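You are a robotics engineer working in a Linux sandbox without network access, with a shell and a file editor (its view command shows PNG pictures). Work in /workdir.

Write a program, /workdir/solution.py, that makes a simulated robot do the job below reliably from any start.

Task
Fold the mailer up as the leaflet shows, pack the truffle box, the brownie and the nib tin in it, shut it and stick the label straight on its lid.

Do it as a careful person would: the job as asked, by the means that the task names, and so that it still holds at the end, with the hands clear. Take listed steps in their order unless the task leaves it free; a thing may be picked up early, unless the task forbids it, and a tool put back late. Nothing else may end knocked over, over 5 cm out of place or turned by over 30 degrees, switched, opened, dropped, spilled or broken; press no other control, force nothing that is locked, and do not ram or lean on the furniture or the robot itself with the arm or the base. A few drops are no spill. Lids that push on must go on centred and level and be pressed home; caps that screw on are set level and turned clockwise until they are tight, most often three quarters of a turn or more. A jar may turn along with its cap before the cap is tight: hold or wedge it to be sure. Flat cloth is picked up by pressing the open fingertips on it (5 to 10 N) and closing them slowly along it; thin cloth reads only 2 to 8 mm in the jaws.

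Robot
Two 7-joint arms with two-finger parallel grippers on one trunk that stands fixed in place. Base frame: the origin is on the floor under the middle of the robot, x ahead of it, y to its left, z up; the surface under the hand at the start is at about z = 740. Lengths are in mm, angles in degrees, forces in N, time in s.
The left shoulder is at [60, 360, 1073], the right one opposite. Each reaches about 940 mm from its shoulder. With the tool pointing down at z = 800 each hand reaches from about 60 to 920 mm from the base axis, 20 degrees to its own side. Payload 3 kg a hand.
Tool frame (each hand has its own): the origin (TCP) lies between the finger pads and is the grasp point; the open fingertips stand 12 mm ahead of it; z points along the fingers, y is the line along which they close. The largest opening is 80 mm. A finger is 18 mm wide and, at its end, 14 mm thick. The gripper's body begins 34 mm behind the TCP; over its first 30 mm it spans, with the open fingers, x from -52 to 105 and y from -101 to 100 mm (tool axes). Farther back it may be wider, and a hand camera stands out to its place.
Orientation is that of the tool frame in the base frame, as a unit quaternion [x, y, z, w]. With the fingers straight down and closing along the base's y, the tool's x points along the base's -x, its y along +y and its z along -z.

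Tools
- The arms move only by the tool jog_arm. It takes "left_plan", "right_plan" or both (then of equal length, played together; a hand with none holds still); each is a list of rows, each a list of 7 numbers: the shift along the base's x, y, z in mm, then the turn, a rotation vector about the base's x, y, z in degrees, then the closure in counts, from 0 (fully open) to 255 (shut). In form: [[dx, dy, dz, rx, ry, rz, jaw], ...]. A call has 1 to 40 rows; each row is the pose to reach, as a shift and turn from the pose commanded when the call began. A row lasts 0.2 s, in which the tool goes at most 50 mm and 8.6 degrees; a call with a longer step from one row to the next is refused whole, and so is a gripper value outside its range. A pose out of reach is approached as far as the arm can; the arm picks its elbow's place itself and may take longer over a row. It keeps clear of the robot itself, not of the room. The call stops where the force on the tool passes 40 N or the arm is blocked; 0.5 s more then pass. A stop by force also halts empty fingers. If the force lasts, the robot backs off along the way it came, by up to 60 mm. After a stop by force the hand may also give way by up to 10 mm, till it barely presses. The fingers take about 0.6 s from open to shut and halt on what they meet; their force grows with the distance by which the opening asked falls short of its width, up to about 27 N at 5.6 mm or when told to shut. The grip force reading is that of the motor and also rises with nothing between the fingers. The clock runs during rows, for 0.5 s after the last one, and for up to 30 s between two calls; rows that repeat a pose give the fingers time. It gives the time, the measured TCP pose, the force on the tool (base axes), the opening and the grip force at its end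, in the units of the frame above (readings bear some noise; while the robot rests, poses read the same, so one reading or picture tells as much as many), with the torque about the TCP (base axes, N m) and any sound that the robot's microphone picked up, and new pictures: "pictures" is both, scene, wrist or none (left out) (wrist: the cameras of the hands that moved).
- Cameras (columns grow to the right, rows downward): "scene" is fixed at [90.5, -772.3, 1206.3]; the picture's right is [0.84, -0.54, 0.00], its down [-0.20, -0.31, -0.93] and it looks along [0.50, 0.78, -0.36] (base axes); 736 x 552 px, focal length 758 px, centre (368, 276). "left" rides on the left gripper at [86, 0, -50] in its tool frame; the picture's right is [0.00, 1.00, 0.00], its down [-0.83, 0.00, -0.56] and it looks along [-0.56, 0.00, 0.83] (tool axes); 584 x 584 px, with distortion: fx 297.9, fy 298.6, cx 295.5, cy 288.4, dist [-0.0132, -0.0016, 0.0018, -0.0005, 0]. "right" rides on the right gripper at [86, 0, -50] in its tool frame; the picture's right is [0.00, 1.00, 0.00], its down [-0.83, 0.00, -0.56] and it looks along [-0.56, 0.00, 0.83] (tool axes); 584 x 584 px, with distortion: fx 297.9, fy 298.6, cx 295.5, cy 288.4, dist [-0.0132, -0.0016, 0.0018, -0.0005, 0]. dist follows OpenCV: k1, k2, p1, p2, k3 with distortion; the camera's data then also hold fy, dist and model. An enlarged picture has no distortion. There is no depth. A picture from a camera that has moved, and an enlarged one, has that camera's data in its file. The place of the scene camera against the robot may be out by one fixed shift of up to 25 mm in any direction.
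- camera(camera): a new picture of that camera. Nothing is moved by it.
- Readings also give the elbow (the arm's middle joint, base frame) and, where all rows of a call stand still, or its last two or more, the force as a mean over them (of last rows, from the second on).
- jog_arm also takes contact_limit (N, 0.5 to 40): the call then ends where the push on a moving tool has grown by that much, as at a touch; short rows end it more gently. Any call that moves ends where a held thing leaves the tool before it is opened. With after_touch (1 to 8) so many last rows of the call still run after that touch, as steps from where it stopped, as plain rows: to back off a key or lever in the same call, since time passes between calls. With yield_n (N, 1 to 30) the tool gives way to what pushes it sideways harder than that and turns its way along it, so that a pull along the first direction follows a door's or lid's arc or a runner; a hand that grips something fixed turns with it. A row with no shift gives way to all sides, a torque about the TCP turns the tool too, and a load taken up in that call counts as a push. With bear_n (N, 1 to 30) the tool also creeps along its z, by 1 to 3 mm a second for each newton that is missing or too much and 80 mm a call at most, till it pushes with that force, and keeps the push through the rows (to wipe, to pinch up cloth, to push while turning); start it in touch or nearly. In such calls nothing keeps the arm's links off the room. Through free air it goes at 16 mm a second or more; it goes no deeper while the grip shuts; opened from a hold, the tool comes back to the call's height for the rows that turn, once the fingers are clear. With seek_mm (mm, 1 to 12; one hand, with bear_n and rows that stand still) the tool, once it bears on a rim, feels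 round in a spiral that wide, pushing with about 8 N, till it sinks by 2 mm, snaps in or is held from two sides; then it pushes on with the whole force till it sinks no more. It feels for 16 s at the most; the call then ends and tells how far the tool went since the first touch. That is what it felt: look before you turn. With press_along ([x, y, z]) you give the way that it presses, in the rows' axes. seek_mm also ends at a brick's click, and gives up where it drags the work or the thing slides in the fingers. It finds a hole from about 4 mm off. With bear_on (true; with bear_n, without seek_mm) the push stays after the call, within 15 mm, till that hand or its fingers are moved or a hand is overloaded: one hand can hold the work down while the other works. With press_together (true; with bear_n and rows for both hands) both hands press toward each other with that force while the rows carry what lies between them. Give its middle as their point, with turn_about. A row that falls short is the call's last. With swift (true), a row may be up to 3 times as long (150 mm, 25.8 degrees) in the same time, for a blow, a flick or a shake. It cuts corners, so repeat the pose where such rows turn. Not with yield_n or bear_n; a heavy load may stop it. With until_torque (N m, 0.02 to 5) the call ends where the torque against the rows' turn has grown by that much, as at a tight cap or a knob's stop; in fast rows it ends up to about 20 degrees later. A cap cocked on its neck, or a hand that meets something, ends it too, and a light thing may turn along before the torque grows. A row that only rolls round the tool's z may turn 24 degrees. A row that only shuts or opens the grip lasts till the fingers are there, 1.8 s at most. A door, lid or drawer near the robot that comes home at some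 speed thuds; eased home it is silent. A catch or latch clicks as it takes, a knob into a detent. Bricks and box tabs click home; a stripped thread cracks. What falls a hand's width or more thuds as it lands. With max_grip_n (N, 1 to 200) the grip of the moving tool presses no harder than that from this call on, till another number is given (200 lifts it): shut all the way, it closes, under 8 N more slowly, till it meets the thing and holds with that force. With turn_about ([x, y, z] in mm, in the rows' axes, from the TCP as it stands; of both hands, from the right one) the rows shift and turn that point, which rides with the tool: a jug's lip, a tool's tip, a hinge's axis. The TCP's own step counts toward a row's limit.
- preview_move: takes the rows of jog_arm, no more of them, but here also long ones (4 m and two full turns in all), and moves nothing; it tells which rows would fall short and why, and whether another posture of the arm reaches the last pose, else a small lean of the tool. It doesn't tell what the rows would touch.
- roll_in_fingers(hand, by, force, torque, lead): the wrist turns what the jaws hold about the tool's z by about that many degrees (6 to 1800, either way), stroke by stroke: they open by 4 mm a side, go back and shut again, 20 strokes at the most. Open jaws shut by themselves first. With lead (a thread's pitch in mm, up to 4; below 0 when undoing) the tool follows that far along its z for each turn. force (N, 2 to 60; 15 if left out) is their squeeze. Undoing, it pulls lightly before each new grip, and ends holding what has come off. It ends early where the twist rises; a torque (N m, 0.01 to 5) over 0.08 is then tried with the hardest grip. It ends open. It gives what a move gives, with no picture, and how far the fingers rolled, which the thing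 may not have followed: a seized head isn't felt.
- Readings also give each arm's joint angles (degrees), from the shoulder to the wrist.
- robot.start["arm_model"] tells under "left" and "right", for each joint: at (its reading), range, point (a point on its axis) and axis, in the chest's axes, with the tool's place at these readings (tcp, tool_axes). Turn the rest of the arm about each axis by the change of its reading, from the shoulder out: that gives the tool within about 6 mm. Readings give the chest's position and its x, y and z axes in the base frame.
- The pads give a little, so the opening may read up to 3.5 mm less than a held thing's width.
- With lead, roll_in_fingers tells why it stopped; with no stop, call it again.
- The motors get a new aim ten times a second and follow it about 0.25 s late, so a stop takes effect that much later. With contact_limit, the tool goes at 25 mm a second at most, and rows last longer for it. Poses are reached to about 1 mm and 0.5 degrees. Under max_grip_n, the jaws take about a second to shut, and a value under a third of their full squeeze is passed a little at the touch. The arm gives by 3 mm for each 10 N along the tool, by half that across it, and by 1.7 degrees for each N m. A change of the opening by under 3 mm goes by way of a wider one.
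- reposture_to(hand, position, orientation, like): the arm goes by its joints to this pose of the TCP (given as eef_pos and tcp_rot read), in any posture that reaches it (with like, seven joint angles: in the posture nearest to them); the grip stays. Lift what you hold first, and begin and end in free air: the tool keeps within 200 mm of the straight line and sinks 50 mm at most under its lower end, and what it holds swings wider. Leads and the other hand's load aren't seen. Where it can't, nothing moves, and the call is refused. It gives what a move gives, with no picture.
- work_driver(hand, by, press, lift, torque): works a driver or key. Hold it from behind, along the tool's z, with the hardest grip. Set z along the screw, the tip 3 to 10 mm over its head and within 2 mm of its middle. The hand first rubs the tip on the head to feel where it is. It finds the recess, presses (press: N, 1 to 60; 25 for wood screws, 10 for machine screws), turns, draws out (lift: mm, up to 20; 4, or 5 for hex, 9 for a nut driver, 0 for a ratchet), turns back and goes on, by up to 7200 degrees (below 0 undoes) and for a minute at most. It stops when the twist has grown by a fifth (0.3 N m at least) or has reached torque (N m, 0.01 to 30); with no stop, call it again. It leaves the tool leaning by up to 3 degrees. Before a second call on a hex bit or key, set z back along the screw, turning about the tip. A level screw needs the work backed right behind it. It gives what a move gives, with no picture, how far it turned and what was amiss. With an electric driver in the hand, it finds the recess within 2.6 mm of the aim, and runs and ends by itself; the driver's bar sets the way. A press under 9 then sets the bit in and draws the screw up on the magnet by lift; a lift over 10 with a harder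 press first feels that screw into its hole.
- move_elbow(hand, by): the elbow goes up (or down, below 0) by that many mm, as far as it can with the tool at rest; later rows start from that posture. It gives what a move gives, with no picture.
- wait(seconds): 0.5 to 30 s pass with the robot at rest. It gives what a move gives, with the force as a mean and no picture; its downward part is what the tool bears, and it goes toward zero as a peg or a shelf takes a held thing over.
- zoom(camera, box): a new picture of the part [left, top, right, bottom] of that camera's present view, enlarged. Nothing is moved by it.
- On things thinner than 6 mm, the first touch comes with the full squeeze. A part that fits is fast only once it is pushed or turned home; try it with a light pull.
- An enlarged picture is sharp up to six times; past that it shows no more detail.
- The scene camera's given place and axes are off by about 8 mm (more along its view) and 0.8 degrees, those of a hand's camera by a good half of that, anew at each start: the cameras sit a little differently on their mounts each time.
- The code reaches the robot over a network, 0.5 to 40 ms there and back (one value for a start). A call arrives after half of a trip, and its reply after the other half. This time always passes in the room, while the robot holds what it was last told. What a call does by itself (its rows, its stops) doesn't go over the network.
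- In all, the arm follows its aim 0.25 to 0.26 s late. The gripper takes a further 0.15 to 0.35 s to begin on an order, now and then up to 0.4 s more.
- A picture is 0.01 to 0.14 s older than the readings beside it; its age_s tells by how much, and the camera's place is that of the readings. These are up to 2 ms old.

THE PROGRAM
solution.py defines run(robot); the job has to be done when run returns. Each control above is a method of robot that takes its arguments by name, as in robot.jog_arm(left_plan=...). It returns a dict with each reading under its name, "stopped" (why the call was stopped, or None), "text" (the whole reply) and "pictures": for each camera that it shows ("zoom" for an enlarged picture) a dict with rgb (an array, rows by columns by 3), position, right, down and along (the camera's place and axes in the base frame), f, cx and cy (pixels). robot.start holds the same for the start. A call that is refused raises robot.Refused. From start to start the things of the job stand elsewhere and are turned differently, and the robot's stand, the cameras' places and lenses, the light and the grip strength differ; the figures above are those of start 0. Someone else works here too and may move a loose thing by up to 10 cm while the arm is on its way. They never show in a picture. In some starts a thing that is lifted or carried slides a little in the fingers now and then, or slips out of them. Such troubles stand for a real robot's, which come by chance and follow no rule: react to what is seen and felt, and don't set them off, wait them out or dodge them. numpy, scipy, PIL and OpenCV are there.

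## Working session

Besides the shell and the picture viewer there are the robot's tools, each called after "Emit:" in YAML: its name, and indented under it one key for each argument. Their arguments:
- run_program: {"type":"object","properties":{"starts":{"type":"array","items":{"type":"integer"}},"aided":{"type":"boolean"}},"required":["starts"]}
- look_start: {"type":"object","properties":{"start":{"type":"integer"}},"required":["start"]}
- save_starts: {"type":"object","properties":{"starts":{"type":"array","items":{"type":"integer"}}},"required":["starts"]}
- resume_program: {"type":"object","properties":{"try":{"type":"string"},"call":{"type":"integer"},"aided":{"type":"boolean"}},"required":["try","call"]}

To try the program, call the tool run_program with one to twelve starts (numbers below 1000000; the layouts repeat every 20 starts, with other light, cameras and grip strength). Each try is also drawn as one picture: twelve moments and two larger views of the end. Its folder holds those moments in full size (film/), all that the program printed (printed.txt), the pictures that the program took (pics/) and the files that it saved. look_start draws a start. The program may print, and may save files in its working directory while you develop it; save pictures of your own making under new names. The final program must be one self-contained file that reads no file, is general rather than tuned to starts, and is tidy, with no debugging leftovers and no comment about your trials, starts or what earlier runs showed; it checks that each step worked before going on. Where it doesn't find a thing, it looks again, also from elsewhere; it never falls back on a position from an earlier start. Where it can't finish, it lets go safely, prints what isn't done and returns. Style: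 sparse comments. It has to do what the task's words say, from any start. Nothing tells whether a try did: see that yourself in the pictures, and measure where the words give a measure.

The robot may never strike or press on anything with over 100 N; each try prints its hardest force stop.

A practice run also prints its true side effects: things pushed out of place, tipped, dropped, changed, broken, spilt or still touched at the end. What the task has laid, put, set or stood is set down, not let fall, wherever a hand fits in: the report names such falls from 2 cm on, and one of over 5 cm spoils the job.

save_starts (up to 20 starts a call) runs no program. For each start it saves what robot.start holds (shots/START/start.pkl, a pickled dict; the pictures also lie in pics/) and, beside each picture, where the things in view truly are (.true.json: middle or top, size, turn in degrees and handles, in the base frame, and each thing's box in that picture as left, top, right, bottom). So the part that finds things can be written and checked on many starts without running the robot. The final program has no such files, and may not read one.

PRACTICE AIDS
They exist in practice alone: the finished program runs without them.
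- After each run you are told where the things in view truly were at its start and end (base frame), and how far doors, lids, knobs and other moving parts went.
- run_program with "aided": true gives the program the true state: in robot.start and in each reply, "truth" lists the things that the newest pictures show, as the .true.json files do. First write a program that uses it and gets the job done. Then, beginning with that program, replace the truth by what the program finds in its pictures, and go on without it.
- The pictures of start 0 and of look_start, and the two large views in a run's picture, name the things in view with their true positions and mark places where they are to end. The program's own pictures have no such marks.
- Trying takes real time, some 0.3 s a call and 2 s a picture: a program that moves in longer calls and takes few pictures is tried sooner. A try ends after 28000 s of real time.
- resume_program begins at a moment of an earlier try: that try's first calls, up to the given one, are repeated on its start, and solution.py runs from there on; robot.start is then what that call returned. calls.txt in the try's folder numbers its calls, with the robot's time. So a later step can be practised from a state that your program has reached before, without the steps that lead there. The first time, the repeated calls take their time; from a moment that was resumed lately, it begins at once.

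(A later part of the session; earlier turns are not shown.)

Emit:
run_program:
  starts: [340,341,345,349,350,353,354,355,358,367,372,376]
  aided: false

```text
start 340: the program ran to its end; ended at 679 s after 412 calls; force stops 1, the hardest at 40 N; side effects: none; picture: runs/067_start340/film.png
truly, at the start (base frame, mm): mailer middle [365.0, -91.0, 741.0], turned -89.0 degrees; truffle box middle [608.0, 319.0, 770.0], turned -20.0 degrees; mailer inside top [369.0, -91.0, 743.0], turned -89.0 degrees; brownie middle [687.0, 290.0, 761.0], turned -17.0 degrees; nib tin middle [765.0, 262.0, 763.0], turned 70.0 degrees; label middle [544.0, -389.0, 815.0], turned -118.0 degrees; mailer right lid wing middle [540.0, -197.0, 741.0], turned to 0.0 degrees (shut 90.0, open 0.0); mailer leaflet middle [797.0, -147.0, 873.0], turned -86.0 degrees; mailer right back ear middle [453.0, -209.0, 741.0], turned to 0.0 degrees (shut 90.0, open 0.0); mailer lid middle [537.0, -88.0, 741.0], turned to -0.0 degrees (shut 90.0, open 0.0); mailer tuck flap middle [619.0, -86.0, 741.0], turned to -0.0 degrees (shut 90.0, open 0.0); label feeder middle [582.0, -409.0, 777.0], turned -118.0 degrees; mailer back wall middle [452.0, -89.0, 741.0], turned to -0.0 degrees (shut 90.0, open 0.0); mailer right outer wall middle [367.0, -220.0, 741.0], turned to -0.0 degrees (shut 90.0, open 0.0); mailer right wall top middle [368.0, -254.0, 741.0], turned to 0.0 degrees (shut 90.0, open 0.0); mailer right inner wall middle [368.0, -287.0, 741.0], turned to 0.0 degrees (shut 90.0, open 0.0)
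truly, at the end (base frame, mm): label middle [456.0, 25.0, 802.0], turned -92.0 degrees; mailer left wall top middle [456.0, 143.0, 803.0], turned to 89.4 degrees (shut 90.0, open 0.0); mailer right wall top middle [454.0, -47.0, 802.0], turned to 91.0 degrees (shut 90.0, open 0.0); mailer right outer wall middle [454.0, -51.0, 772.0], turned to 89.5 degrees (shut 90.0, open 0.0); mailer left outer wall middle [456.0, 147.0, 772.0], turned to 89.5 degrees (shut 90.0, open 0.0); mailer right front ear middle [422.0, -47.0, 771.0], turned to 89.5 degrees (shut 90.0, open 0.0); mailer right inner wall middle [454.0, -43.0, 772.0], turned to 88.3 degrees (shut 90.0, open 0.0); mailer left front ear middle [424.0, 144.0, 771.0], turned to 89.5 degrees (shut 90.0, open 0.0); mailer right lid wing middle [455.0, -38.0, 778.0], turned to 93.7 degrees (shut 90.0, open 0.0); mailer left lid wing middle [457.0, 133.0, 778.0], turned to 94.0 degrees (shut 90.0, open 0.0); mailer left inner wall middle [456.0, 139.0, 773.0], turned to 89.9 degrees (shut 90.0, open 0.0); label feeder middle [582.0, -409.0, 777.0], turned -118.0 degrees; mailer lid middle [455.0, 48.0, 800.0], turned to 91.2 degrees (shut 90.0, open 0.0); mailer front wall middle [398.0, 49.0, 772.0], turned to 89.0 degrees (shut 90.0, open 0.0); mailer tuck flap middle [401.0, 49.0, 771.0], turned to 88.3 degrees (shut 90.0, open 0.0); mailer back wall middle [511.0, 47.0, 772.0], turned to 91.2 degrees (shut 90.0, open 0.0)
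truly, parts that move: mailer right lid wing turns from 90 (shut) to 0 (open) degrees: 0 at the start, -7.2 to 172 on the way, 93.7 at the end; mailer right back ear turns from 90 (shut) to 0 (open) degrees: 0 at the start, -39.8 to 172 on the way, 89.5 at the end; mailer lid turns from 90 (shut) to 0 (open) degrees: -0 at the start, -3.5 to 91.3 on the way, 91.2 at the end; mailer tuck flap turns from 90 (shut) to 0 (open) degrees: -0 at the start, -1.6 to 113.7 on the way, 88.3 at the end; mailer back wall turns from 90 (shut) to 0 (open) degrees: -0 at the start, -0 to 151.3 on the way, 91.2 at the end; mailer right outer wall turns from 90 (shut) to 0 (open) degrees: -0 at the start, -0 to 90.5 on the way, 89.5 at the end; mailer right wall top turns from 90 (shut) to 0 (open) degrees: 0 at the start, 0 to 98.5 on the way, 91 at the end; mailer right inner wall turns from 90 (shut) to 0 (open) degrees: 0 at the start, 0 to 109 on the way, 88.3 at the end
Trouble while trying to pack the nib tin: the nib tin is not where it was
Done.

start 341: the program ran to its end; ended at 701 s after 441 calls; force stops 1, the hardest at 40 N; side effects: none; picture: runs/067_start341/film.png
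truly, at the start (base frame, mm): mailer middle [353.0, 95.0, 741.0], turned -98.0 degrees; truffle box middle [574.0, 489.0, 770.0], turned -54.0 degrees; mailer inside top [357.0, 95.0, 743.0], turned -98.0 degrees; brownie middle [623.0, 421.0, 761.0], turned -51.0 degrees; nib tin middle [672.0, 354.0, 763.0], turned 36.0 degrees; label middle [501.0, -352.0, 815.0], turned -70.0 degrees; mailer leaflet middle [821.0, -24.0, 873.0], turned -81.0 degrees; mailer tuck flap middle [605.0, 61.0, 741.0], turned to -0.0 degrees (shut 90.0, open 0.0); mailer lid middle [524.0, 72.0, 741.0], turned to -0.0 degrees (shut 90.0, open 0.0); mailer right lid wing middle [510.0, -37.0, 741.0], turned to 0.0 degrees (shut 90.0, open 0.0); mailer left lid wing middle [540.0, 180.0, 741.0], turned to 0.0 degrees (shut 90.0, open 0.0); small beech board middle [623.0, 421.0, 746.0], turned 36.0 degrees; mailer back wall middle [440.0, 83.0, 741.0], turned to -0.0 degrees (shut 90.0, open 0.0); mailer left inner wall middle [380.0, 290.0, 741.0], turned to 0.0 degrees (shut 90.0, open 0.0); mailer right back ear middle [422.0, -35.0, 741.0], turned to 0.0 degrees (shut 90.0, open 0.0); mailer left wall top middle [375.0, 257.0, 741.0], turned to 0.0 degrees (shut 90.0, open 0.0)
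truly, at the end (base frame, mm): label middle [430.0, 86.0, 802.0], turned -98.0 degrees; mailer left wall top middle [443.0, 204.0, 803.0], turned to 88.5 degrees (shut 90.0, open 0.0); mailer right wall top middle [425.0, 14.0, 803.0], turned to 89.6 degrees (shut 90.0, open 0.0); mailer right outer wall middle [425.0, 11.0, 772.0], turned to 89.5 degrees (shut 90.0, open 0.0); mailer left outer wall middle [443.0, 207.0, 772.0], turned to 89.5 degrees (shut 90.0, open 0.0); mailer right inner wall middle [426.0, 18.0, 773.0], turned to 89.7 degrees (shut 90.0, open 0.0); mailer right lid wing middle [427.0, 24.0, 778.0], turned to 94.1 degrees (shut 90.0, open 0.0); mailer left front ear middle [411.0, 207.0, 771.0], turned to 89.5 degrees (shut 90.0, open 0.0); mailer right front ear middle [393.0, 17.0, 771.0], turned to 89.5 degrees (shut 90.0, open 0.0); mailer left lid wing middle [442.0, 194.0, 778.0], turned to 93.5 degrees (shut 90.0, open 0.0); mailer left inner wall middle [442.0, 200.0, 773.0], turned to 90.8 degrees (shut 90.0, open 0.0); label feeder middle [541.0, -337.0, 777.0], turned -71.0 degrees; mailer lid middle [434.0, 109.0, 800.0], turned to 91.2 degrees (shut 90.0, open 0.0); small beech board middle [623.0, 421.0, 746.0], turned 36.0 degrees; mailer front wall middle [377.0, 114.0, 772.0], turned to 88.9 degrees (shut 90.0, open 0.0); mailer tuck flap middle [380.0, 114.0, 771.0], turned to 88.3 degrees (shut 90.0, open 0.0)
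truly, parts that move: mailer tuck flap turns from 90 (shut) to 0 (open) degrees: -0 at the start, -1.6 to 112.3 on the way, 88.3 at the end; mailer lid turns from 90 (shut) to 0 (open) degrees: -0 at the start, -4.2 to 91.2 on the way, 91.2 at the end; mailer right lid wing turns from 90 (shut) to 0 (open) degrees: 0 at the start, -1.8 to 172 on the way, 94.1 at the end; mailer left lid wing turns from 90 (shut) to 0 (open) degrees: 0 at the start, 0 to 172 on the way, 93.5 at the end; mailer back wall turns from 90 (shut) to 0 (open) degrees: -0 at the start, -0 to 149.7 on the way, 91.2 at the end; mailer left inner wall turns from 90 (shut) to 0 (open) degrees: 0 at the start, 0 to 111.1 on the way, 90.8 at the end; mailer right back ear turns from 90 (shut) to 0 (open) degrees: 0 at the start, -33.7 to 172 on the way, 89.5 at the end; mailer left wall top turns from 90 (shut) to 0 (open) degrees: 0 at the start, -0.4 to 92.9 on the way, 88.5 at the end
Trouble while trying to fold the back wall: stopped in row 2 (right hand): the force on the tool passed its limit at 40 N (the readings are from after the stop); the commanded pose is now the measured one
Done.

start 345: the program ran to its end; ended at 650 s after 396 calls; force stops 0; side effects: none; picture: runs/067_start345/film.png
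truly, at the start (base frame, mm): mailer middle [419.0, -48.0, 741.0], turned -77.0 degrees; truffle box middle [597.0, 241.0, 770.0], turned 164.0 degrees; mailer inside top [422.0, -47.0, 743.0], turned -77.0 degrees; brownie middle [515.0, 264.0, 761.0], turned 167.0 degrees; nib tin middle [436.0, 287.0, 763.0], turned -106.0 degrees; label middle [540.0, -391.0, 815.0], turned -95.0 degrees; small beech board middle [515.0, 264.0, 746.0], turned -106.0 degrees; mailer left inner wall middle [374.0, 143.0, 741.0], turned to 0.0 degrees (shut 90.0, open 0.0); mailer right lid wing middle [612.0, -115.0, 741.0], turned to 0.0 degrees (shut 90.0, open 0.0); label feeder middle [583.0, -395.0, 777.0], turned -95.0 degrees; mailer right back ear middle [529.0, -145.0, 741.0], turned to 0.0 degrees (shut 90.0, open 0.0); mailer left wall top middle [382.0, 110.0, 741.0], turned to 0.0 degrees (shut 90.0, open 0.0); mailer left back ear middle [475.0, 88.0, 741.0], turned to 0.0 degrees (shut 90.0, open 0.0); mailer right inner wall middle [463.0, -239.0, 741.0], turned to 0.0 degrees (shut 90.0, open 0.0); mailer left lid wing middle [562.0, 98.0, 741.0], turned to 0.0 degrees (shut 90.0, open 0.0); mailer left outer wall middle [389.0, 78.0, 741.0], turned to -0.0 degrees (shut 90.0, open 0.0)
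truly, at the end (base frame, mm): mailer middle [459.0, 24.0, 741.0], turned -92.0 degrees; label middle [457.0, 0.0, 802.0], turned -93.0 degrees; mailer left wall top middle [462.0, 119.0, 803.0], turned to 88.9 degrees (shut 90.0, open 0.0); mailer right wall top middle [456.0, -71.0, 803.0], turned to 89.7 degrees (shut 90.0, open 0.0); small beech board middle [515.0, 264.0, 746.0], turned -106.0 degrees; mailer right outer wall middle [456.0, -75.0, 772.0], turned to 89.5 degrees (shut 90.0, open 0.0); mailer right inner wall middle [456.0, -68.0, 773.0], turned to 89.7 degrees (shut 90.0, open 0.0); mailer right front ear middle [424.0, -70.0, 771.0], turned to 89.5 degrees (shut 90.0, open 0.0); mailer left outer wall middle [462.0, 122.0, 772.0], turned to 89.5 degrees (shut 90.0, open 0.0); mailer right lid wing middle [457.0, -62.0, 778.0], turned to 93.2 degrees (shut 90.0, open 0.0); mailer left front ear middle [430.0, 120.0, 771.0], turned to 89.5 degrees (shut 90.0, open 0.0); mailer left lid wing middle [462.0, 109.0, 778.0], turned to 93.4 degrees (shut 90.0, open 0.0); mailer left inner wall middle [462.0, 115.0, 773.0], turned to 90.4 degrees (shut 90.0, open 0.0); label feeder middle [583.0, -395.0, 777.0], turned -95.0 degrees; mailer lid middle [459.0, 24.0, 800.0], turned to 91.2 degrees (shut 90.0, open 0.0); mailer front wall middle [402.0, 25.0, 772.0], turned to 89.0 degrees (shut 90.0, open 0.0)
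truly, parts that move: mailer left inner wall turns from 90 (shut) to 0 (open) degrees: 0 at the start, 0 to 109.4 on the way, 90.4 at the end; mailer right lid wing turns from 90 (shut) to 0 (open) degrees: 0 at the start, -7.5 to 172 on the way, 93.2 at the end; mailer right back ear turns from 90 (shut) to 0 (open) degrees: 0 at the start, -29.5 to 172 on the way, 89.5 at the end; mailer left wall top turns from 90 (shut) to 0 (open) degrees: 0 at the start, -0.4 to 89.4 on the way, 88.9 at the end; mailer left back ear turns from 90 (shut) to 0 (open) degrees: 0 at the start, -29.5 to 172 on the way, 89.5 at the end; mailer right inner wall turns from 90 (shut) to 0 (open) degrees: 0 at the start, 0 to 109.8 on the way, 89.7 at the end; mailer left lid wing turns from 90 (shut) to 0 (open) degrees: 0 at the start, 0 to 172 on the way, 93.4 at the end; mailer left outer wall turns from 90 (shut) to 0 (open) degrees: -0 at the start, -0 to 90.5 on the way, 89.5 at the end
Done.

start 349: the program ran to its end; ended at 679 s after 416 calls; force stops 1, the hardest at 40 N; side effects: none; picture: runs/067_start349/film.png
truly, at the start (base frame, mm): mailer middle [471.0, 13.0, 742.0], turned -110.0 degrees; truffle box middle [433.0, 288.0, 770.0], turned 14.0 degrees; mailer inside top [475.0, 12.0, 743.0], turned -110.0 degrees; brownie middle [515.0, 308.0, 761.0], turned 17.0 degrees; nib tin middle [595.0, 327.0, 763.0], turned 104.0 degrees; label middle [517.0, -383.0, 815.0], turned -75.0 degrees; mailer leaflet middle [853.0, -62.0, 873.0], turned -107.0 degrees; mailer right lid wing middle [596.0, -149.0, 742.0], turned to 0.0 degrees (shut 90.0, open 0.0); mailer tuck flap middle [710.0, -74.0, 742.0], turned to 0.0 degrees (shut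 90.0, open 0.0); mailer lid middle [633.0, -46.0, 742.0], turned to 0.0 degrees (shut 90.0, open 0.0); small beech board middle [515.0, 308.0, 746.0], turned 104.0 degrees; mailer right back ear middle [510.0, -129.0, 742.0], turned to -0.0 degrees (shut 90.0, open 0.0); mailer back wall middle [553.0, -17.0, 742.0], turned to -0.0 degrees (shut 90.0, open 0.0); label feeder middle [558.0, -372.0, 777.0], turned -75.0 degrees; mailer left lid wing middle [671.0, 57.0, 742.0], turned to 0.0 degrees (shut 90.0, open 0.0); mailer left inner wall middle [538.0, 197.0, 742.0], turned to -0.0 degrees (shut 90.0, open 0.0)
truly, at the end (base frame, mm): mailer middle [458.0, 75.0, 741.0], turned -96.0 degrees; label middle [451.0, 52.0, 802.0], turned -97.0 degrees; mailer left wall top middle [468.0, 170.0, 803.0], turned to 88.4 degrees (shut 90.0, open 0.0); mailer right wall top middle [448.0, -19.0, 803.0], turned to 89.9 degrees (shut 90.0, open 0.0); small beech board middle [515.0, 308.0, 746.0], turned 104.0 degrees; mailer right outer wall middle [447.0, -22.0, 772.0], turned to 89.5 degrees (shut 90.0, open 0.0); mailer left outer wall middle [469.0, 173.0, 772.0], turned to 89.5 degrees (shut 90.0, open 0.0); mailer left front ear middle [436.0, 174.0, 771.0], turned to 89.5 degrees (shut 90.0, open 0.0); mailer right inner wall middle [448.0, -15.0, 773.0], turned to 89.5 degrees (shut 90.0, open 0.0); mailer left lid wing middle [468.0, 160.0, 778.0], turned to 94.0 degrees (shut 90.0, open 0.0); mailer right front ear middle [416.0, -16.0, 771.0], turned to 89.5 degrees (shut 90.0, open 0.0); mailer left inner wall middle [468.0, 166.0, 773.0], turned to 90.9 degrees (shut 90.0, open 0.0); mailer right lid wing middle [450.0, -10.0, 778.0], turned to 93.7 degrees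 (shut 90.0, open 0.0); label feeder middle [558.0, -372.0, 777.0], turned -75.0 degrees; mailer lid middle [458.0, 75.0, 800.0], turned to 91.3 degrees (shut 90.0, open 0.0); mailer front wall middle [401.0, 82.0, 772.0], turned to 88.3 degrees (shut 90.0, open 0.0)
truly, parts that move: mailer right lid wing turns from 90 (shut) to 0 (open) degrees: 0 at the start, -1.7 to 172 on the way, 93.7 at the end; mailer tuck flap turns from 90 (shut) to 0 (open) degrees: 0 at the start, -0.7 to 113.7 on the way, 88.3 at the end; mailer lid turns from 90 (shut) to 0 (open) degrees: 0 at the start, -2.6 to 91.3 on the way, 91.3 at the end; mailer right back ear turns from 90 (shut) to 0 (open) degrees: -0 at the start, -31.8 to 172 on the way, 89.5 at the end; mailer back wall turns from 90 (shut) to 0 (open) degrees: -0 at the start, -0 to 149.3 on the way, 91.1 at the end; mailer left lid wing turns from 90 (shut) to 0 (open) degrees: 0 at the start, 0 to 172 on the way, 94 at the end; mailer left inner wall turns from 90 (shut) to 0 (open) degrees: -0 at the start, -0 to 110.5 on the way, 90.9 at the end; mailer left front ear turns from 90 (shut) to 0 (open) degrees: -0 at the start, -6.3 to 172 on the way, 89.5 at the end
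Done.

start 350: the program ran to its end; ended at 638 s after 394 calls; force stops 1, the hardest at 40 N; side effects: none; picture: runs/067_start350/film.png
truly, at the start (base frame, mm): mailer middle [388.0, 14.0, 741.0], turned -59.0 degrees; truffle box middle [573.0, 371.0, 770.0], turned 144.0 degrees; mailer inside top [391.0, 16.0, 743.0], turned -59.0 degrees; brownie middle [504.0, 420.0, 761.0], turned 147.0 degrees; nib tin middle [437.0, 468.0, 763.0], turned -126.0 degrees; label middle [519.0, -303.0, 815.0], turned -58.0 degrees; mailer leaflet middle [816.0, 70.0, 873.0], turned -89.0 degrees; mailer right lid wing middle [593.0, 10.0, 741.0], turned to 0.0 degrees (shut 90.0, open 0.0); mailer right back ear middle [523.0, -45.0, 741.0], turned to 0.0 degrees (shut 90.0, open 0.0); small beech board middle [504.0, 420.0, 746.0], turned -126.0 degrees; mailer tuck flap middle [605.0, 145.0, 741.0], turned to -0.0 degrees (shut 90.0, open 0.0); mailer lid middle [535.0, 103.0, 741.0], turned to -0.0 degrees (shut 90.0, open 0.0); mailer right inner wall middle [490.0, -154.0, 741.0], turned to 0.0 degrees (shut 90.0, open 0.0); mailer right wall top middle [472.0, -126.0, 741.0], turned to 0.0 degrees (shut 90.0, open 0.0); mailer back wall middle [462.0, 59.0, 741.0], turned to -0.0 degrees (shut 90.0, open 0.0); mailer right outer wall middle [455.0, -97.0, 741.0], turned to -0.0 degrees (shut 90.0, open 0.0)
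truly, at the end (base frame, mm): mailer middle [448.0, 171.0, 741.0], turned -96.0 degrees; label middle [446.0, 149.0, 802.0], turned -98.0 degrees; mailer left wall top middle [459.0, 265.0, 803.0], turned to 88.7 degrees (shut 90.0, open 0.0); mailer right wall top middle [438.0, 76.0, 803.0], turned to 89.6 degrees (shut 90.0, open 0.0); small beech board middle [504.0, 420.0, 746.0], turned -126.0 degrees; mailer right outer wall middle [437.0, 73.0, 772.0], turned to 89.5 degrees (shut 90.0, open 0.0); mailer left outer wall middle [459.0, 269.0, 772.0], turned to 89.5 degrees (shut 90.0, open 0.0); mailer right inner wall middle [438.0, 80.0, 773.0], turned to 89.7 degrees (shut 90.0, open 0.0); mailer right front ear middle [406.0, 80.0, 771.0], turned to 89.5 degrees (shut 90.0, open 0.0); mailer right lid wing middle [439.0, 86.0, 778.0], turned to 94.6 degrees (shut 90.0, open 0.0); mailer left front ear middle [427.0, 269.0, 771.0], turned to 89.5 degrees (shut 90.0, open 0.0); mailer left lid wing middle [458.0, 256.0, 778.0], turned to 93.5 degrees (shut 90.0, open 0.0); mailer left inner wall middle [458.0, 262.0, 773.0], turned to 90.6 degrees (shut 90.0, open 0.0); label feeder middle [556.0, -280.0, 777.0], turned -58.0 degrees; mailer lid middle [448.0, 171.0, 800.0], turned to 91.2 degrees (shut 90.0, open 0.0); mailer front wall middle [391.0, 177.0, 772.0], turned to 88.9 degrees (shut 90.0, open 0.0)
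truly, parts that move: mailer right lid wing turns from 90 (shut) to 0 (open) degrees: 0 at the start, -6.9 to 172 on the way, 94.6 at the end; mailer right back ear turns from 90 (shut) to 0 (open) degrees: 0 at the start, -28 to 172 on the way, 89.5 at the end; mailer tuck flap turns from 90 (shut) to 0 (open) degrees: -0 at the start, -0.4 to 115.8 on the way, 88.4 at the end; mailer lid turns from 90 (shut) to 0 (open) degrees: -0 at the start, -5 to 91.2 on the way, 91.2 at the end; mailer right inner wall turns from 90 (shut) to 0 (open) degrees: 0 at the start, -0.1 to 109.7 on the way, 89.7 at the end; mailer right wall top turns from 90 (shut) to 0 (open) degrees: 0 at the start, 0 to 97.7 on the way, 89.6 at the end; mailer back wall turns from 90 (shut) to 0 (open) degrees: -0 at the start, -0 to 148.3 on the way, 91.2 at the end; mailer right outer wall turns from 90 (shut) to 0 (open) degrees: -0 at the start, -0 to 90.5 on the way, 89.5 at the end
Done.

start 353: the program ran to its end; ended at 656 s after 398 calls; force stops 0; side effects: none; picture: runs/067_start353/film.png
truly, at the start (base frame, mm): mailer middle [512.0, 5.0, 741.0], turned 143.0 degrees; truffle box middle [579.0, 247.0, 770.0], turned 79.0 degrees; mailer inside top [510.0, 2.0, 743.0], turned 143.0 degrees; brownie middle [594.0, 330.0, 761.0], turned 82.0 degrees; nib tin middle [609.0, 411.0, 763.0], turned 169.0 degrees; label middle [525.0, -390.0, 815.0], turned -75.0 degrees; mailer left wall top middle [643.0, -92.0, 741.0], turned to 0.0 degrees (shut 90.0, open 0.0); mailer left outer wall middle [616.0, -72.0, 741.0], turned to -0.0 degrees (shut 90.0, open 0.0); mailer left inner wall middle [669.0, -112.0, 741.0], turned to 0.0 degrees (shut 90.0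, open 0.0); mailer left back ear middle [557.0, -135.0, 741.0], turned to 0.0 degrees (shut 90.0, open 0.0); mailer left front ear middle [659.0, 3.0, 741.0], turned to -0.0 degrees (shut 90.0, open 0.0); mailer left lid wing middle [497.0, -199.0, 741.0], turned to 0.0 degrees (shut 90.0, open 0.0); mailer back wall middle [460.0, -64.0, 741.0], turned to -0.0 degrees (shut 90.0, open 0.0); mailer front wall middle [564.0, 75.0, 741.0], turned to 0.0 degrees (shut 90.0, open 0.0); mailer lid middle [409.0, -133.0, 741.0], turned to -0.0 degrees (shut 90.0, open 0.0); small beech board middle [594.0, 330.0, 746.0], turned 169.0 degrees
truly, at the end (base frame, mm): mailer middle [460.0, 61.0, 741.0], turned -96.0 degrees; label middle [458.0, 38.0, 802.0], turned -96.0 degrees; mailer left wall top middle [470.0, 156.0, 803.0], turned to 88.2 degrees (shut 90.0, open 0.0); mailer right wall top middle [450.0, -34.0, 803.0], turned to 89.5 degrees (shut 90.0, open 0.0); mailer right outer wall middle [450.0, -37.0, 772.0], turned to 89.5 degrees (shut 90.0, open 0.0); mailer left outer wall middle [470.0, 159.0, 772.0], turned to 89.5 degrees (shut 90.0, open 0.0); mailer right inner wall middle [451.0, -30.0, 773.0], turned to 89.8 degrees (shut 90.0, open 0.0); mailer right front ear middle [419.0, -30.0, 771.0], turned to 89.5 degrees (shut 90.0, open 0.0); mailer right lid wing middle [452.0, -24.0, 778.0], turned to 94.2 degrees (shut 90.0, open 0.0); mailer left front ear middle [438.0, 159.0, 771.0], turned to 89.5 degrees (shut 90.0, open 0.0); mailer left lid wing middle [470.0, 146.0, 778.0], turned to 93.8 degrees (shut 90.0, open 0.0); mailer left inner wall middle [470.0, 152.0, 773.0], turned to 91.1 degrees (shut 90.0, open 0.0); small beech board middle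 [594.0, 330.0, 746.0], turned 169.0 degrees; label feeder middle [567.0, -379.0, 777.0], turned -75.0 degrees; mailer lid middle [461.0, 61.0, 800.0], turned to 91.3 degrees (shut 90.0, open 0.0); mailer front wall middle [404.0, 67.0, 772.0], turned to 89.0 degrees (shut 90.0, open 0.0)
truly, parts that move: mailer left wall top turns from 90 (shut) to 0 (open) degrees: 0 at the start, -0.4 to 88.5 on the way, 88.2 at the end; mailer left outer wall turns from 90 (shut) to 0 (open) degrees: -0 at the start, -0.1 to 90.5 on the way, 89.5 at the end; mailer left inner wall turns from 90 (shut) to 0 (open) degrees: 0 at the start, 0 to 109 on the way, 91.1 at the end; mailer left back ear turns from 90 (shut) to 0 (open) degrees: 0 at the start, -27.9 to 172 on the way, 89.8 at the end; mailer left front ear turns from 90 (shut) to 0 (open) degrees: -0 at the start, -4.9 to 172 on the way, 89.5 at the end; mailer left lid wing turns from 90 (shut) to 0 (open) degrees: 0 at the start, 0 to 172 on the way, 93.8 at the end; mailer back wall turns from 90 (shut) to 0 (open) degrees: -0 at the start, -0 to 148.3 on the way, 91.1 at the end; mailer front wall turns from 90 (shut) to 0 (open) degrees: 0 at the start, 0 to 137.2 on the way, 89 at the end
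Done.

start 354: the program ran to its end; ended at 651 s after 392 calls; force stops 0; side effects: none; picture: runs/067_start354/film.png
truly, at the start (base frame, mm): mailer middle [408.0, 3.0, 741.0], turned -82.0 degrees; truffle box middle [520.0, 346.0, 770.0], turned 168.0 degrees; mailer inside top [412.0, 4.0, 743.0], turned -82.0 degrees; brownie middle [437.0, 364.0, 761.0], turned 171.0 degrees; nib tin middle [357.0, 381.0, 763.0], turned -102.0 degrees; label middle [515.0, -374.0, 815.0], turned -67.0 degrees; small beech board middle [437.0, 364.0, 746.0], turned -102.0 degrees; mailer right back ear middle [510.0, -103.0, 741.0], turned to 0.0 degrees (shut 90.0, open 0.0); mailer left lid wing middle [563.0, 136.0, 741.0], turned to 0.0 degrees (shut 90.0, open 0.0); mailer left inner wall middle [379.0, 197.0, 741.0], turned to 0.0 degrees (shut 90.0, open 0.0); mailer right lid wing middle [595.0, -80.0, 741.0], turned to 0.0 degrees (shut 90.0, open 0.0); mailer right outer wall middle [426.0, -124.0, 741.0], turned to -0.0 degrees (shut 90.0, open 0.0); mailer right wall top middle [431.0, -158.0, 741.0], turned to 0.0 degrees (shut 90.0, open 0.0); mailer back wall middle [494.0, 16.0, 741.0], turned to -0.0 degrees (shut 90.0, open 0.0); mailer left back ear middle [475.0, 134.0, 741.0], turned to 0.0 degrees (shut 90.0, open 0.0); mailer right inner wall middle [436.0, -191.0, 741.0], turned to 0.0 degrees (shut 90.0, open 0.0)
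truly, at the end (base frame, mm): mailer middle [446.0, 86.0, 741.0], turned -97.0 degrees; label middle [443.0, 58.0, 802.0], turned -96.0 degrees; mailer right wall top middle [434.0, -9.0, 802.0], turned to 91.7 degrees (shut 90.0, open 0.0); mailer left wall top middle [458.0, 180.0, 803.0], turned to 88.6 degrees (shut 90.0, open 0.0); small beech board middle [437.0, 364.0, 746.0], turned -102.0 degrees; mailer right outer wall middle [434.0, -12.0, 772.0], turned to 89.6 degrees (shut 90.0, open 0.0); mailer right inner wall middle [434.0, -5.0, 772.0], turned to 87.6 degrees (shut 90.0, open 0.0); mailer right lid wing middle [436.0, 1.0, 778.0], turned to 94.2 degrees (shut 90.0, open 0.0); mailer left outer wall middle [458.0, 183.0, 772.0], turned to 89.5 degrees (shut 90.0, open 0.0); mailer right front ear middle [402.0, -5.0, 771.0], turned to 89.5 degrees (shut 90.0, open 0.0); mailer left front ear middle [425.0, 184.0, 771.0], turned to 89.5 degrees (shut 90.0, open 0.0); mailer left lid wing middle [457.0, 170.0, 778.0], turned to 93.9 degrees (shut 90.0, open 0.0); mailer left inner wall middle [457.0, 176.0, 773.0], turned to 90.7 degrees (shut 90.0, open 0.0); label feeder middle [554.0, -357.0, 777.0], turned -68.0 degrees; mailer lid middle [446.0, 86.0, 800.0], turned to 91.2 degrees (shut 90.0, open 0.0); mailer front wall middle [389.0, 93.0, 772.0], turned to 88.1 degrees (shut 90.0, open 0.0)
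truly, parts that move: mailer right back ear turns from 90 (shut) to 0 (open) degrees: 0 at the start, -28.5 to 172 on the way, 89.5 at the end; mailer left lid wing turns from 90 (shut) to 0 (open) degrees: 0 at the start, 0 to 172 on the way, 93.9 at the end; mailer left inner wall turns from 90 (shut) to 0 (open) degrees: 0 at the start, 0 to 110.4 on the way, 90.7 at the end; mailer right lid wing turns from 90 (shut) to 0 (open) degrees: 0 at the start, -5.4 to 172 on the way, 94.2 at the end; mailer right outer wall turns from 90 (shut) to 0 (open) degrees: -0 at the start, -0 to 90.5 on the way, 89.6 at the end; mailer right wall top turns from 90 (shut) to 0 (open) degrees: 0 at the start, 0 to 96.2 on the way, 91.7 at the end; mailer back wall turns from 90 (shut) to 0 (open) degrees: -0 at the start, -0 to 148.5 on the way, 91.2 at the end; mailer left back ear turns from 90 (shut) to 0 (open) degrees: 0 at the start, -28.5 to 172 on the way, 89.5 at the end
Done.

start 355: the program ran to its end; ended at 655 s after 394 calls; force stops 0; side effects: none; picture: runs/067_start355/film.png
truly, at the start (base frame, mm): mailer middle [459.0, 24.0, 741.0], turned -83.0 degrees; truffle box middle [510.0, 375.0, 770.0], turned -30.0 degrees; mailer inside top [463.0, 25.0, 743.0], turned -83.0 degrees; brownie middle [584.0, 333.0, 761.0], turned -27.0 degrees; nib tin middle [656.0, 293.0, 763.0], turned 60.0 degrees; label middle [556.0, -289.0, 815.0], turned -116.0 degrees; small beech board middle [584.0, 333.0, 746.0], turned 60.0 degrees; label feeder middle [595.0, -308.0, 777.0], turned -116.0 degrees; mailer right inner wall middle [484.0, -170.0, 741.0], turned to 0.0 degrees (shut 90.0, open 0.0); mailer right wall top middle [479.0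, -137.0, 741.0], turned to 0.0 degrees (shut 90.0, open 0.0); mailer right back ear middle [559.0, -84.0, 741.0], turned to 0.0 degrees (shut 90.0, open 0.0); mailer right outer wall middle [475.0, -104.0, 741.0], turned to -0.0 degrees (shut 90.0, open 0.0); mailer left inner wall middle [434.0, 219.0, 741.0], turned to 0.0 degrees (shut 90.0, open 0.0); mailer right lid wing middle [644.0, -62.0, 741.0], turned to 0.0 degrees (shut 90.0, open 0.0); mailer left back ear middle [529.0, 154.0, 741.0], turned to 0.0 degrees (shut 90.0, open 0.0); mailer left lid wing middle [617.0, 155.0, 741.0], turned to 0.0 degrees (shut 90.0, open 0.0)
truly, at the end (base frame, mm): mailer middle [459.0, 124.0, 741.0], turned -90.0 degrees; label middle [458.0, 98.0, 802.0], turned -90.0 degrees; mailer left wall top middle [459.0, 219.0, 803.0], turned to 89.3 degrees (shut 90.0, open 0.0); mailer right wall top middle [458.0, 29.0, 803.0], turned to 89.3 degrees (shut 90.0, open 0.0); mailer right outer wall middle [458.0, 26.0, 772.0], turned to 89.5 degrees (shut 90.0, open 0.0); mailer left outer wall middle [459.0, 223.0, 772.0], turned to 89.5 degrees (shut 90.0, open 0.0); mailer left front ear middle [427.0, 219.0, 771.0], turned to 89.5 degrees (shut 90.0, open 0.0); mailer right front ear middle [425.0, 29.0, 771.0], turned to 89.5 degrees (shut 90.0, open 0.0); mailer right inner wall middle [458.0, 33.0, 773.0], turned to 90.0 degrees (shut 90.0, open 0.0); mailer left lid wing middle [460.0, 209.0, 778.0], turned to 94.0 degrees (shut 90.0, open 0.0); mailer left inner wall middle [459.0, 215.0, 773.0], turned to 90.0 degrees (shut 90.0, open 0.0); mailer right lid wing middle [459.0, 39.0, 778.0], turned to 93.8 degrees (shut 90.0, open 0.0); label feeder middle [595.0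, -308.0, 777.0], turned -117.0 degrees; small beech board middle [584.0, 333.0, 746.0], turned 60.0 degrees; mailer lid middle [459.0, 124.0, 800.0], turned to 91.3 degrees (shut 90.0, open 0.0); mailer front wall middle [401.0, 125.0, 772.0], turned to 88.3 degrees (shut 90.0, open 0.0)
truly, parts that move: mailer right inner wall turns from 90 (shut) to 0 (open) degrees: 0 at the start, 0 to 110 on the way, 90 at the end; mailer right wall top turns from 90 (shut) to 0 (open) degrees: 0 at the start, 0 to 97.4 on the way, 89.3 at the end; mailer right back ear turns from 90 (shut) to 0 (open) degrees: 0 at the start, -29.6 to 172 on the way, 89.5 at the end; mailer right outer wall turns from 90 (shut) to 0 (open) degrees: -0 at the start, -0 to 90.5 on the way, 89.5 at the end; mailer left inner wall turns from 90 (shut) to 0 (open) degrees: 0 at the start, 0 to 110.3 on the way, 90 at the end; mailer right lid wing turns from 90 (shut) to 0 (open) degrees: 0 at the start, -3.8 to 172 on the way, 93.8 at the end; mailer left back ear turns from 90 (shut) to 0 (open) degrees: 0 at the start, -29.6 to 172 on the way, 89.9 at the end; mailer left lid wing turns from 90 (shut) to 0 (open) degrees: 0 at the start, 0 to 172 on the way, 94 at the end
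Trouble while trying to pack the brownie: the brownie is not where it was
Done.

start 358: the program ran to its end; ended at 725 s after 449 calls; force stops 2, the hardest at 40 N; side effects: none; picture: runs/067_start358/film.png
truly, at the start (base frame, mm): mailer middle [458.0, 42.0, 741.0], turned -80.0 degrees; truffle box middle [732.0, 464.0, 770.0], turned -151.0 degrees; mailer inside top [462.0, 42.0, 743.0], turned -80.0 degrees; brownie middle [658.0, 422.0, 761.0], turned -148.0 degrees; nib tin middle [586.0, 382.0, 763.0], turned -61.0 degrees; label middle [666.0, -279.0, 815.0], turned -103.0 degrees; mailer left inner wall middle [423.0, 235.0, 741.0], turned to 0.0 degrees (shut 90.0, open 0.0); mailer left wall top middle [429.0, 202.0, 741.0], turned to 0.0 degrees (shut 90.0, open 0.0); mailer left outer wall middle [435.0, 169.0, 741.0], turned to -0.0 degrees (shut 90.0, open 0.0); mailer right back ear middle [563.0, -61.0, 741.0], turned to 0.0 degrees (shut 90.0, open 0.0); mailer left back ear middle [521.0, 175.0, 741.0], turned to 0.0 degrees (shut 90.0, open 0.0); mailer right lid wing middle [647.0, -36.0, 741.0], turned to 0.0 degrees (shut 90.0, open 0.0); mailer back wall middle [543.0, 57.0, 741.0], turned to -0.0 degrees (shut 90.0, open 0.0); mailer right outer wall middle [480.0, -85.0, 741.0], turned to -0.0 degrees (shut 90.0, open 0.0); small beech board middle [658.0, 422.0, 746.0], turned -61.0 degrees; mailer right wall top middle [486.0, -119.0, 741.0], turned to 0.0 degrees (shut 90.0, open 0.0)
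truly, at the end (base frame, mm): mailer middle [462.0, 62.0, 741.0], turned -91.0 degrees; label middle [457.0, 37.0, 802.0], turned -92.0 degrees; mailer left wall top middle [463.0, 157.0, 803.0], turned to 89.1 degrees (shut 90.0, open 0.0); mailer right wall top middle [461.0, -33.0, 802.0], turned to 91.3 degrees (shut 90.0, open 0.0); mailer right outer wall middle [460.0, -37.0, 772.0], turned to 89.5 degrees (shut 90.0, open 0.0); mailer left outer wall middle [463.0, 160.0, 772.0], turned to 89.5 degrees (shut 90.0, open 0.0); mailer right front ear middle [428.0, -33.0, 771.0], turned to 89.5 degrees (shut 90.0, open 0.0); mailer right inner wall middle [461.0, -29.0, 772.0], turned to 88.1 degrees (shut 90.0, open 0.0); mailer right lid wing middle [461.0, -24.0, 778.0], turned to 93.8 degrees (shut 90.0, open 0.0); mailer left front ear middle [431.0, 157.0, 771.0], turned to 89.5 degrees (shut 90.0, open 0.0); mailer left lid wing middle [463.0, 147.0, 778.0], turned to 93.9 degrees (shut 90.0, open 0.0); mailer left inner wall middle [463.0, 153.0, 773.0], turned to 90.2 degrees (shut 90.0, open 0.0); mailer lid middle [462.0, 62.0, 800.0], turned to 91.3 degrees (shut 90.0, open 0.0); label feeder middle [708.0, -289.0, 777.0], turned -103.0 degrees; mailer front wall middle [404.0, 63.0, 772.0], turned to 88.7 degrees (shut 90.0, open 0.0); mailer tuck flap middle [408.0, 63.0, 771.0], turned to 88.3 degrees (shut 90.0, open 0.0)
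truly, parts that move: mailer left inner wall turns from 90 (shut) to 0 (open) degrees: 0 at the start, 0 to 109.4 on the way, 90.2 at the end; mailer left wall top turns from 90 (shut) to 0 (open) degrees: 0 at the start, -0.4 to 89.5 on the way, 89.1 at the end; mailer left outer wall turns from 90 (shut) to 0 (open) degrees: -0 at the start, -0.4 to 90.5 on the way, 89.5 at the end; mailer right back ear turns from 90 (shut) to 0 (open) degrees: 0 at the start, -31.9 to 172 on the way, 89.5 at the end; mailer left back ear turns from 90 (shut) to 0 (open) degrees: 0 at the start, -31.9 to 172 on the way, 89.5 at the end; mailer right lid wing turns from 90 (shut) to 0 (open) degrees: 0 at the start, -5 to 172 on the way, 93.8 at the end; mailer back wall turns from 90 (shut) to 0 (open) degrees: -0 at the start, -0 to 149.3 on the way, 91.1 at the end; mailer right outer wall turns from 90 (shut) to 0 (open) degrees: -0 at the start, -0 to 90.5 on the way, 89.5 at the end
Trouble while trying to fold the front wall: stopped in row 2 (right hand): the force on the tool passed its limit at 40 N (the readings are from after the stop); the commanded pose is now the measured one
Trouble while trying to pack the brownie: the brownie is not where it was
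Done.

start 367: the program ran to its end; ended at 752 s after 449 calls; force stops 2, the hardest at 47 N; side effects: none; picture: runs/067_start367/film.png
truly, at the start (base frame, mm): mailer middle [569.0, -58.0, 741.0], turned -129.0 degrees; truffle box middle [595.0, 358.0, 770.0], turned -78.0 degrees; mailer inside top [572.0, -61.0, 743.0], turned -129.0 degrees; brownie middle [613.0, 275.0, 761.0], turned -75.0 degrees; nib tin middle [631.0, 195.0, 763.0], turned 12.0 degrees; label middle [603.0, -460.0, 815.0], turned -61.0 degrees; mailer right back ear middle [560.0, -206.0, 741.0], turned to 0.0 degrees (shut 90.0, open 0.0); small beech board middle [613.0, 275.0, 746.0], turned 12.0 degrees; mailer right lid wing middle [634.0, -253.0, 741.0], turned to 0.0 degrees (shut 90.0, open 0.0); mailer right wall top middle [466.0, -185.0, 741.0], turned to 0.0 degrees (shut 90.0, open 0.0); mailer right inner wall middle [445.0, -211.0, 741.0], turned to 0.0 degrees (shut 90.0, open 0.0); mailer right outer wall middle [487.0, -159.0, 741.0], turned to -0.0 degrees (shut 90.0, open 0.0); mailer left front ear middle [577.0, 89.0, 741.0], turned to -0.0 degrees (shut 90.0, open 0.0); label feeder middle [640.0, -439.0, 777.0], turned -61.0 degrees; mailer back wall middle [636.0, -113.0, 741.0], turned to -0.0 degrees (shut 90.0, open 0.0); mailer lid middle [703.0, -167.0, 741.0], turned to -0.0 degrees (shut 90.0, open 0.0)
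truly, at the end (base frame, mm): mailer middle [424.0, 3.0, 741.0], turned -115.0 degrees; label middle [412.0, -21.0, 802.0], turned -111.0 degrees; mailer left wall top middle [464.0, 89.0, 803.0], turned to 88.0 degrees (shut 90.0, open 0.0); mailer right wall top middle [383.0, -83.0, 802.0], turned to 92.4 degrees (shut 90.0, open 0.0); mailer right outer wall middle [382.0, -86.0, 772.0], turned to 89.6 degrees (shut 90.0, open 0.0); mailer left outer wall middle [466.0, 92.0, 772.0], turned to 89.5 degrees (shut 90.0, open 0.0); mailer left front ear middle [434.0, 103.0, 772.0], turned to 89.7 degrees (shut 90.0, open 0.0); mailer right lid wing middle [388.0, -75.0, 778.0], turned to 94.3 degrees (shut 90.0, open 0.0); mailer right inner wall middle [385.0, -80.0, 772.0], turned to 87.0 degrees (shut 90.0, open 0.0); mailer left inner wall middle [463.0, 86.0, 773.0], turned to 91.3 degrees (shut 90.0, open 0.0); mailer left lid wing middle [460.0, 79.0, 778.0], turned to 97.0 degrees (shut 90.0, open 0.0); small beech board middle [613.0, 275.0, 746.0], turned 12.0 degrees; mailer right front ear middle [354.0, -69.0, 772.0], turned to 89.5 degrees (shut 90.0, open 0.0); mailer back wall middle [474.0, -21.0, 772.0], turned to 91.1 degrees (shut 90.0, open 0.0); mailer lid middle [424.0, 3.0, 800.0], turned to 91.3 degrees (shut 90.0, open 0.0); label feeder middle [640.0, -439.0, 777.0], turned -61.0 degrees
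truly, parts that move: mailer right back ear turns from 90 (shut) to 0 (open) degrees: 0 at the start, -35.8 to 172 on the way, 89.5 at the end; mailer right lid wing turns from 90 (shut) to 0 (open) degrees: 0 at the start, -7.8 to 172 on the way, 94.3 at the end; mailer right wall top turns from 90 (shut) to 0 (open) degrees: 0 at the start, -0.1 to 97.6 on the way, 92.4 at the end; mailer right inner wall turns from 90 (shut) to 0 (open) degrees: 0 at the start, 0 to 109.7 on the way, 87 at the end; mailer right outer wall turns from 90 (shut) to 0 (open) degrees: -0 at the start, -0 to 90.5 on the way, 89.6 at the end; mailer left front ear turns from 90 (shut) to 0 (open) degrees: -0 at the start, -2.7 to 172 on the way, 89.7 at the end; mailer back wall turns from 90 (shut) to 0 (open) degrees: -0 at the start, -0 to 150.3 on the way, 91.1 at the end; mailer lid turns from 90 (shut) to 0 (open) degrees: -0 at the start, -4.2 to 91.3 on the way, 91.3 at the end
Trouble while trying to shut the mailer: stopped in row 3 (right hand): the force on the tool passed its limit at 44 N (the readings are from after the stop); the commanded pose is now the measured one
Trouble while trying to shut the mailer: stopped in row 3 (right hand): the force on the tool passed its limit at 47 N (the readings are from after the stop); the commanded pose is now the measured one
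Done.

start 372: the program ran to its end; ended at 704 s after 449 calls; force stops 3, the hardest at 40 N; side effects: none; picture: runs/067_start372/film.png
truly, at the start (base frame, mm): mailer middle [420.0, -2.0, 741.0], turned -55.0 degrees; truffle box middle [536.0, 454.0, 770.0], turned -101.0 degrees; mailer inside top [423.0, 0.0, 743.0], turned -55.0 degrees; brownie middle [520.0, 371.0, 761.0], turned -98.0 degrees; nib tin middle [505.0, 290.0, 763.0], turned -11.0 degrees; label middle [553.0, -292.0, 815.0], turned -118.0 degrees; small beech board middle [520.0, 371.0, 746.0], turned -11.0 degrees; mailer left lid wing middle [498.0, 187.0, 741.0], turned to 0.0 degrees (shut 90.0, open 0.0); mailer left back ear middle [420.0, 145.0, 741.0], turned to 0.0 degrees (shut 90.0, open 0.0); mailer right wall top middle [514.0, -135.0, 741.0], turned to 0.0 degrees (shut 90.0, open 0.0); mailer right outer wall middle [494.0, -107.0, 741.0], turned to -0.0 degrees (shut 90.0, open 0.0); mailer right inner wall middle [533.0, -162.0, 741.0], turned to 0.0 degrees (shut 90.0, open 0.0); mailer right back ear middle [559.0, -50.0, 741.0], turned to 0.0 degrees (shut 90.0, open 0.0); mailer left inner wall middle [306.0, 158.0, 741.0], turned to 0.0 degrees (shut 90.0, open 0.0); mailer left wall top middle [326.0, 131.0, 741.0], turned to 0.0 degrees (shut 90.0, open 0.0); mailer left outer wall middle [345.0, 103.0, 741.0], turned to -0.0 degrees (shut 90.0, open 0.0)
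truly, at the end (base frame, mm): mailer middle [462.0, 123.0, 741.0], turned -91.0 degrees; label middle [467.0, 99.0, 802.0], turned -92.0 degrees; mailer left wall top middle [463.0, 218.0, 803.0], turned to 88.6 degrees (shut 90.0, open 0.0); mailer right wall top middle [460.0, 28.0, 803.0], turned to 89.6 degrees (shut 90.0, open 0.0); mailer right outer wall middle [460.0, 24.0, 772.0], turned to 89.5 degrees (shut 90.0, open 0.0); small beech board middle [520.0, 371.0, 746.0], turned -11.0 degrees; mailer left outer wall middle [463.0, 221.0, 772.0], turned to 89.5 degrees (shut 90.0, open 0.0); mailer right inner wall middle [460.0, 32.0, 773.0], turned to 89.7 degrees (shut 90.0, open 0.0); mailer right front ear middle [428.0, 28.0, 771.0], turned to 89.5 degrees (shut 90.0, open 0.0); mailer right lid wing middle [461.0, 37.0, 778.0], turned to 93.7 degrees (shut 90.0, open 0.0); mailer left front ear middle [431.0, 218.0, 771.0], turned to 89.5 degrees (shut 90.0, open 0.0); mailer left lid wing middle [463.0, 209.0, 778.0], turned to 93.3 degrees (shut 90.0, open 0.0); mailer left inner wall middle [463.0, 214.0, 773.0], turned to 90.7 degrees (shut 90.0, open 0.0); label feeder middle [591.0, -312.0, 777.0], turned -118.0 degrees; mailer lid middle [462.0, 123.0, 800.0], turned to 91.2 degrees (shut 90.0, open 0.0); mailer front wall middle [405.0, 124.0, 772.0], turned to 89.0 degrees (shut 90.0, open 0.0)
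truly, parts that move: mailer left lid wing turns from 90 (shut) to 0 (open) degrees: 0 at the start, 0 to 172 on the way, 93.3 at the end; mailer left back ear turns from 90 (shut) to 0 (open) degrees: 0 at the start, -31.9 to 172 on the way, 89.7 at the end; mailer right wall top turns from 90 (shut) to 0 (open) degrees: 0 at the start, 0 to 95.2 on the way, 89.6 at the end; mailer right outer wall turns from 90 (shut) to 0 (open) degrees: -0 at the start, -0 to 90.5 on the way, 89.5 at the end; mailer right inner wall turns from 90 (shut) to 0 (open) degrees: 0 at the start, 0 to 110.4 on the way, 89.7 at the end; mailer right back ear turns from 90 (shut) to 0 (open) degrees: 0 at the start, -31.9 to 172 on the way, 89.5 at the end; mailer left inner wall turns from 90 (shut) to 0 (open) degrees: 0 at the start, 0 to 109.7 on the way, 90.7 at the end; mailer left wall top turns from 90 (shut) to 0 (open) degrees: 0 at the start, -0.4 to 91.4 on the way, 88.6 at the end
Trouble while trying to fold the front wall: stopped in row 2 (right hand): the force on the tool passed its limit at 40 N (the readings are from after the stop); the commanded pose is now the measured one
Trouble while trying to pack the truffle box: the truffle box is not where it was
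Done.

start 376: the program ran to its end; ended at 660 s after 413 calls; force stops 0; side effects: none; picture: runs/067_start376/film.png
truly, at the start (base frame, mm): mailer middle [444.0, -5.0, 742.0], turned -103.0 degrees; truffle box middle [623.0, 268.0, 771.0], turned 177.0 degrees; mailer inside top [448.0, -6.0, 743.0], turned -103.0 degrees; brownie middle [538.0, 273.0, 762.0], turned 180.0 degrees; nib tin middle [456.0, 278.0, 764.0], turned -93.0 degrees; label middle [597.0, -338.0, 815.0], turned -87.0 degrees; mailer right lid wing middle [589.0, -150.0, 742.0], turned to 0.0 degrees (shut 90.0, open 0.0); mailer right back ear middle [501.0, -141.0, 742.0], turned to -0.0 degrees (shut 90.0, open 0.0); label feeder middle [640.0, -336.0, 777.0], turned -87.0 degrees; mailer right wall top middle [408.0, -164.0, 742.0], turned to -0.0 degrees (shut 90.0, open 0.0); mailer right inner wall middle [401.0, -196.0, 742.0], turned to -0.0 degrees (shut 90.0, open 0.0); mailer right outer wall middle [416.0, -131.0, 742.0], turned to -0.0 degrees (shut 90.0, open 0.0); mailer lid middle [613.0, -43.0, 742.0], turned to 0.0 degrees (shut 90.0, open 0.0); mailer back wall middle [529.0, -24.0, 742.0], turned to -0.0 degrees (shut 90.0, open 0.0); mailer tuck flap middle [692.0, -61.0, 742.0], turned to 0.0 degrees (shut 90.0, open 0.0); small beech board middle [538.0, 273.0, 747.0], turned -93.0 degrees
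truly, at the end (base frame, mm): mailer middle [485.0, 72.0, 741.0], turned -91.0 degrees; label middle [484.0, 52.0, 802.0], turned -91.0 degrees; mailer left wall top middle [486.0, 168.0, 803.0], turned to 89.1 degrees (shut 90.0, open 0.0); mailer right wall top middle [483.0, -23.0, 803.0], turned to 89.2 degrees (shut 90.0, open 0.0); mailer right outer wall middle [483.0, -26.0, 772.0], turned to 89.5 degrees (shut 90.0, open 0.0); small beech board middle [539.0, 271.0, 746.0], turned -92.0 degrees; mailer right inner wall middle [483.0, -19.0, 773.0], turned to 90.1 degrees (shut 90.0, open 0.0); mailer right front ear middle [451.0, -22.0, 771.0], turned to 89.5 degrees (shut 90.0, open 0.0); mailer left outer wall middle [486.0, 171.0, 772.0], turned to 89.5 degrees (shut 90.0, open 0.0); mailer right lid wing middle [484.0, -13.0, 778.0], turned to 93.6 degrees (shut 90.0, open 0.0); mailer left front ear middle [454.0, 168.0, 771.0], turned to 89.5 degrees (shut 90.0, open 0.0); mailer left lid wing middle [486.0, 158.0, 778.0], turned to 93.2 degrees (shut 90.0, open 0.0); mailer left inner wall middle [486.0, 164.0, 773.0], turned to 90.3 degrees (shut 90.0, open 0.0); label feeder middle [640.0, -336.0, 777.0], turned -87.0 degrees; mailer lid middle [485.0, 72.0, 800.0], turned to 91.3 degrees (shut 90.0, open 0.0); mailer front wall middle [427.0, 73.0, 772.0], turned to 88.7 degrees (shut 90.0, open 0.0)
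truly, parts that move: mailer right lid wing turns from 90 (shut) to 0 (open) degrees: 0 at the start, -5.3 to 172 on the way, 93.6 at the end; mailer right back ear turns from 90 (shut) to 0 (open) degrees: -0 at the start, -29.8 to 172 on the way, 89.5 at the end; mailer right wall top turns from 90 (shut) to 0 (open) degrees: -0 at the start, -0 to 98.1 on the way, 89.2 at the end; mailer right inner wall turns from 90 (shut) to 0 (open) degrees: -0 at the start, -0.1 to 110.2 on the way, 90.1 at the end; mailer right outer wall turns from 90 (shut) to 0 (open) degrees: -0 at the start, -0 to 90.5 on the way, 89.5 at the end; mailer lid turns from 90 (shut) to 0 (open) degrees: 0 at the start, -3 to 91.3 on the way, 91.3 at the end; mailer back wall turns from 90 (shut) to 0 (open) degrees: -0 at the start, -0 to 148.8 on the way, 91.1 at the end; mailer tuck flap turns from 90 (shut) to 0 (open) degrees: 0 at the start, -0.4 to 115.3 on the way, 88.3 at the end
Done.
```

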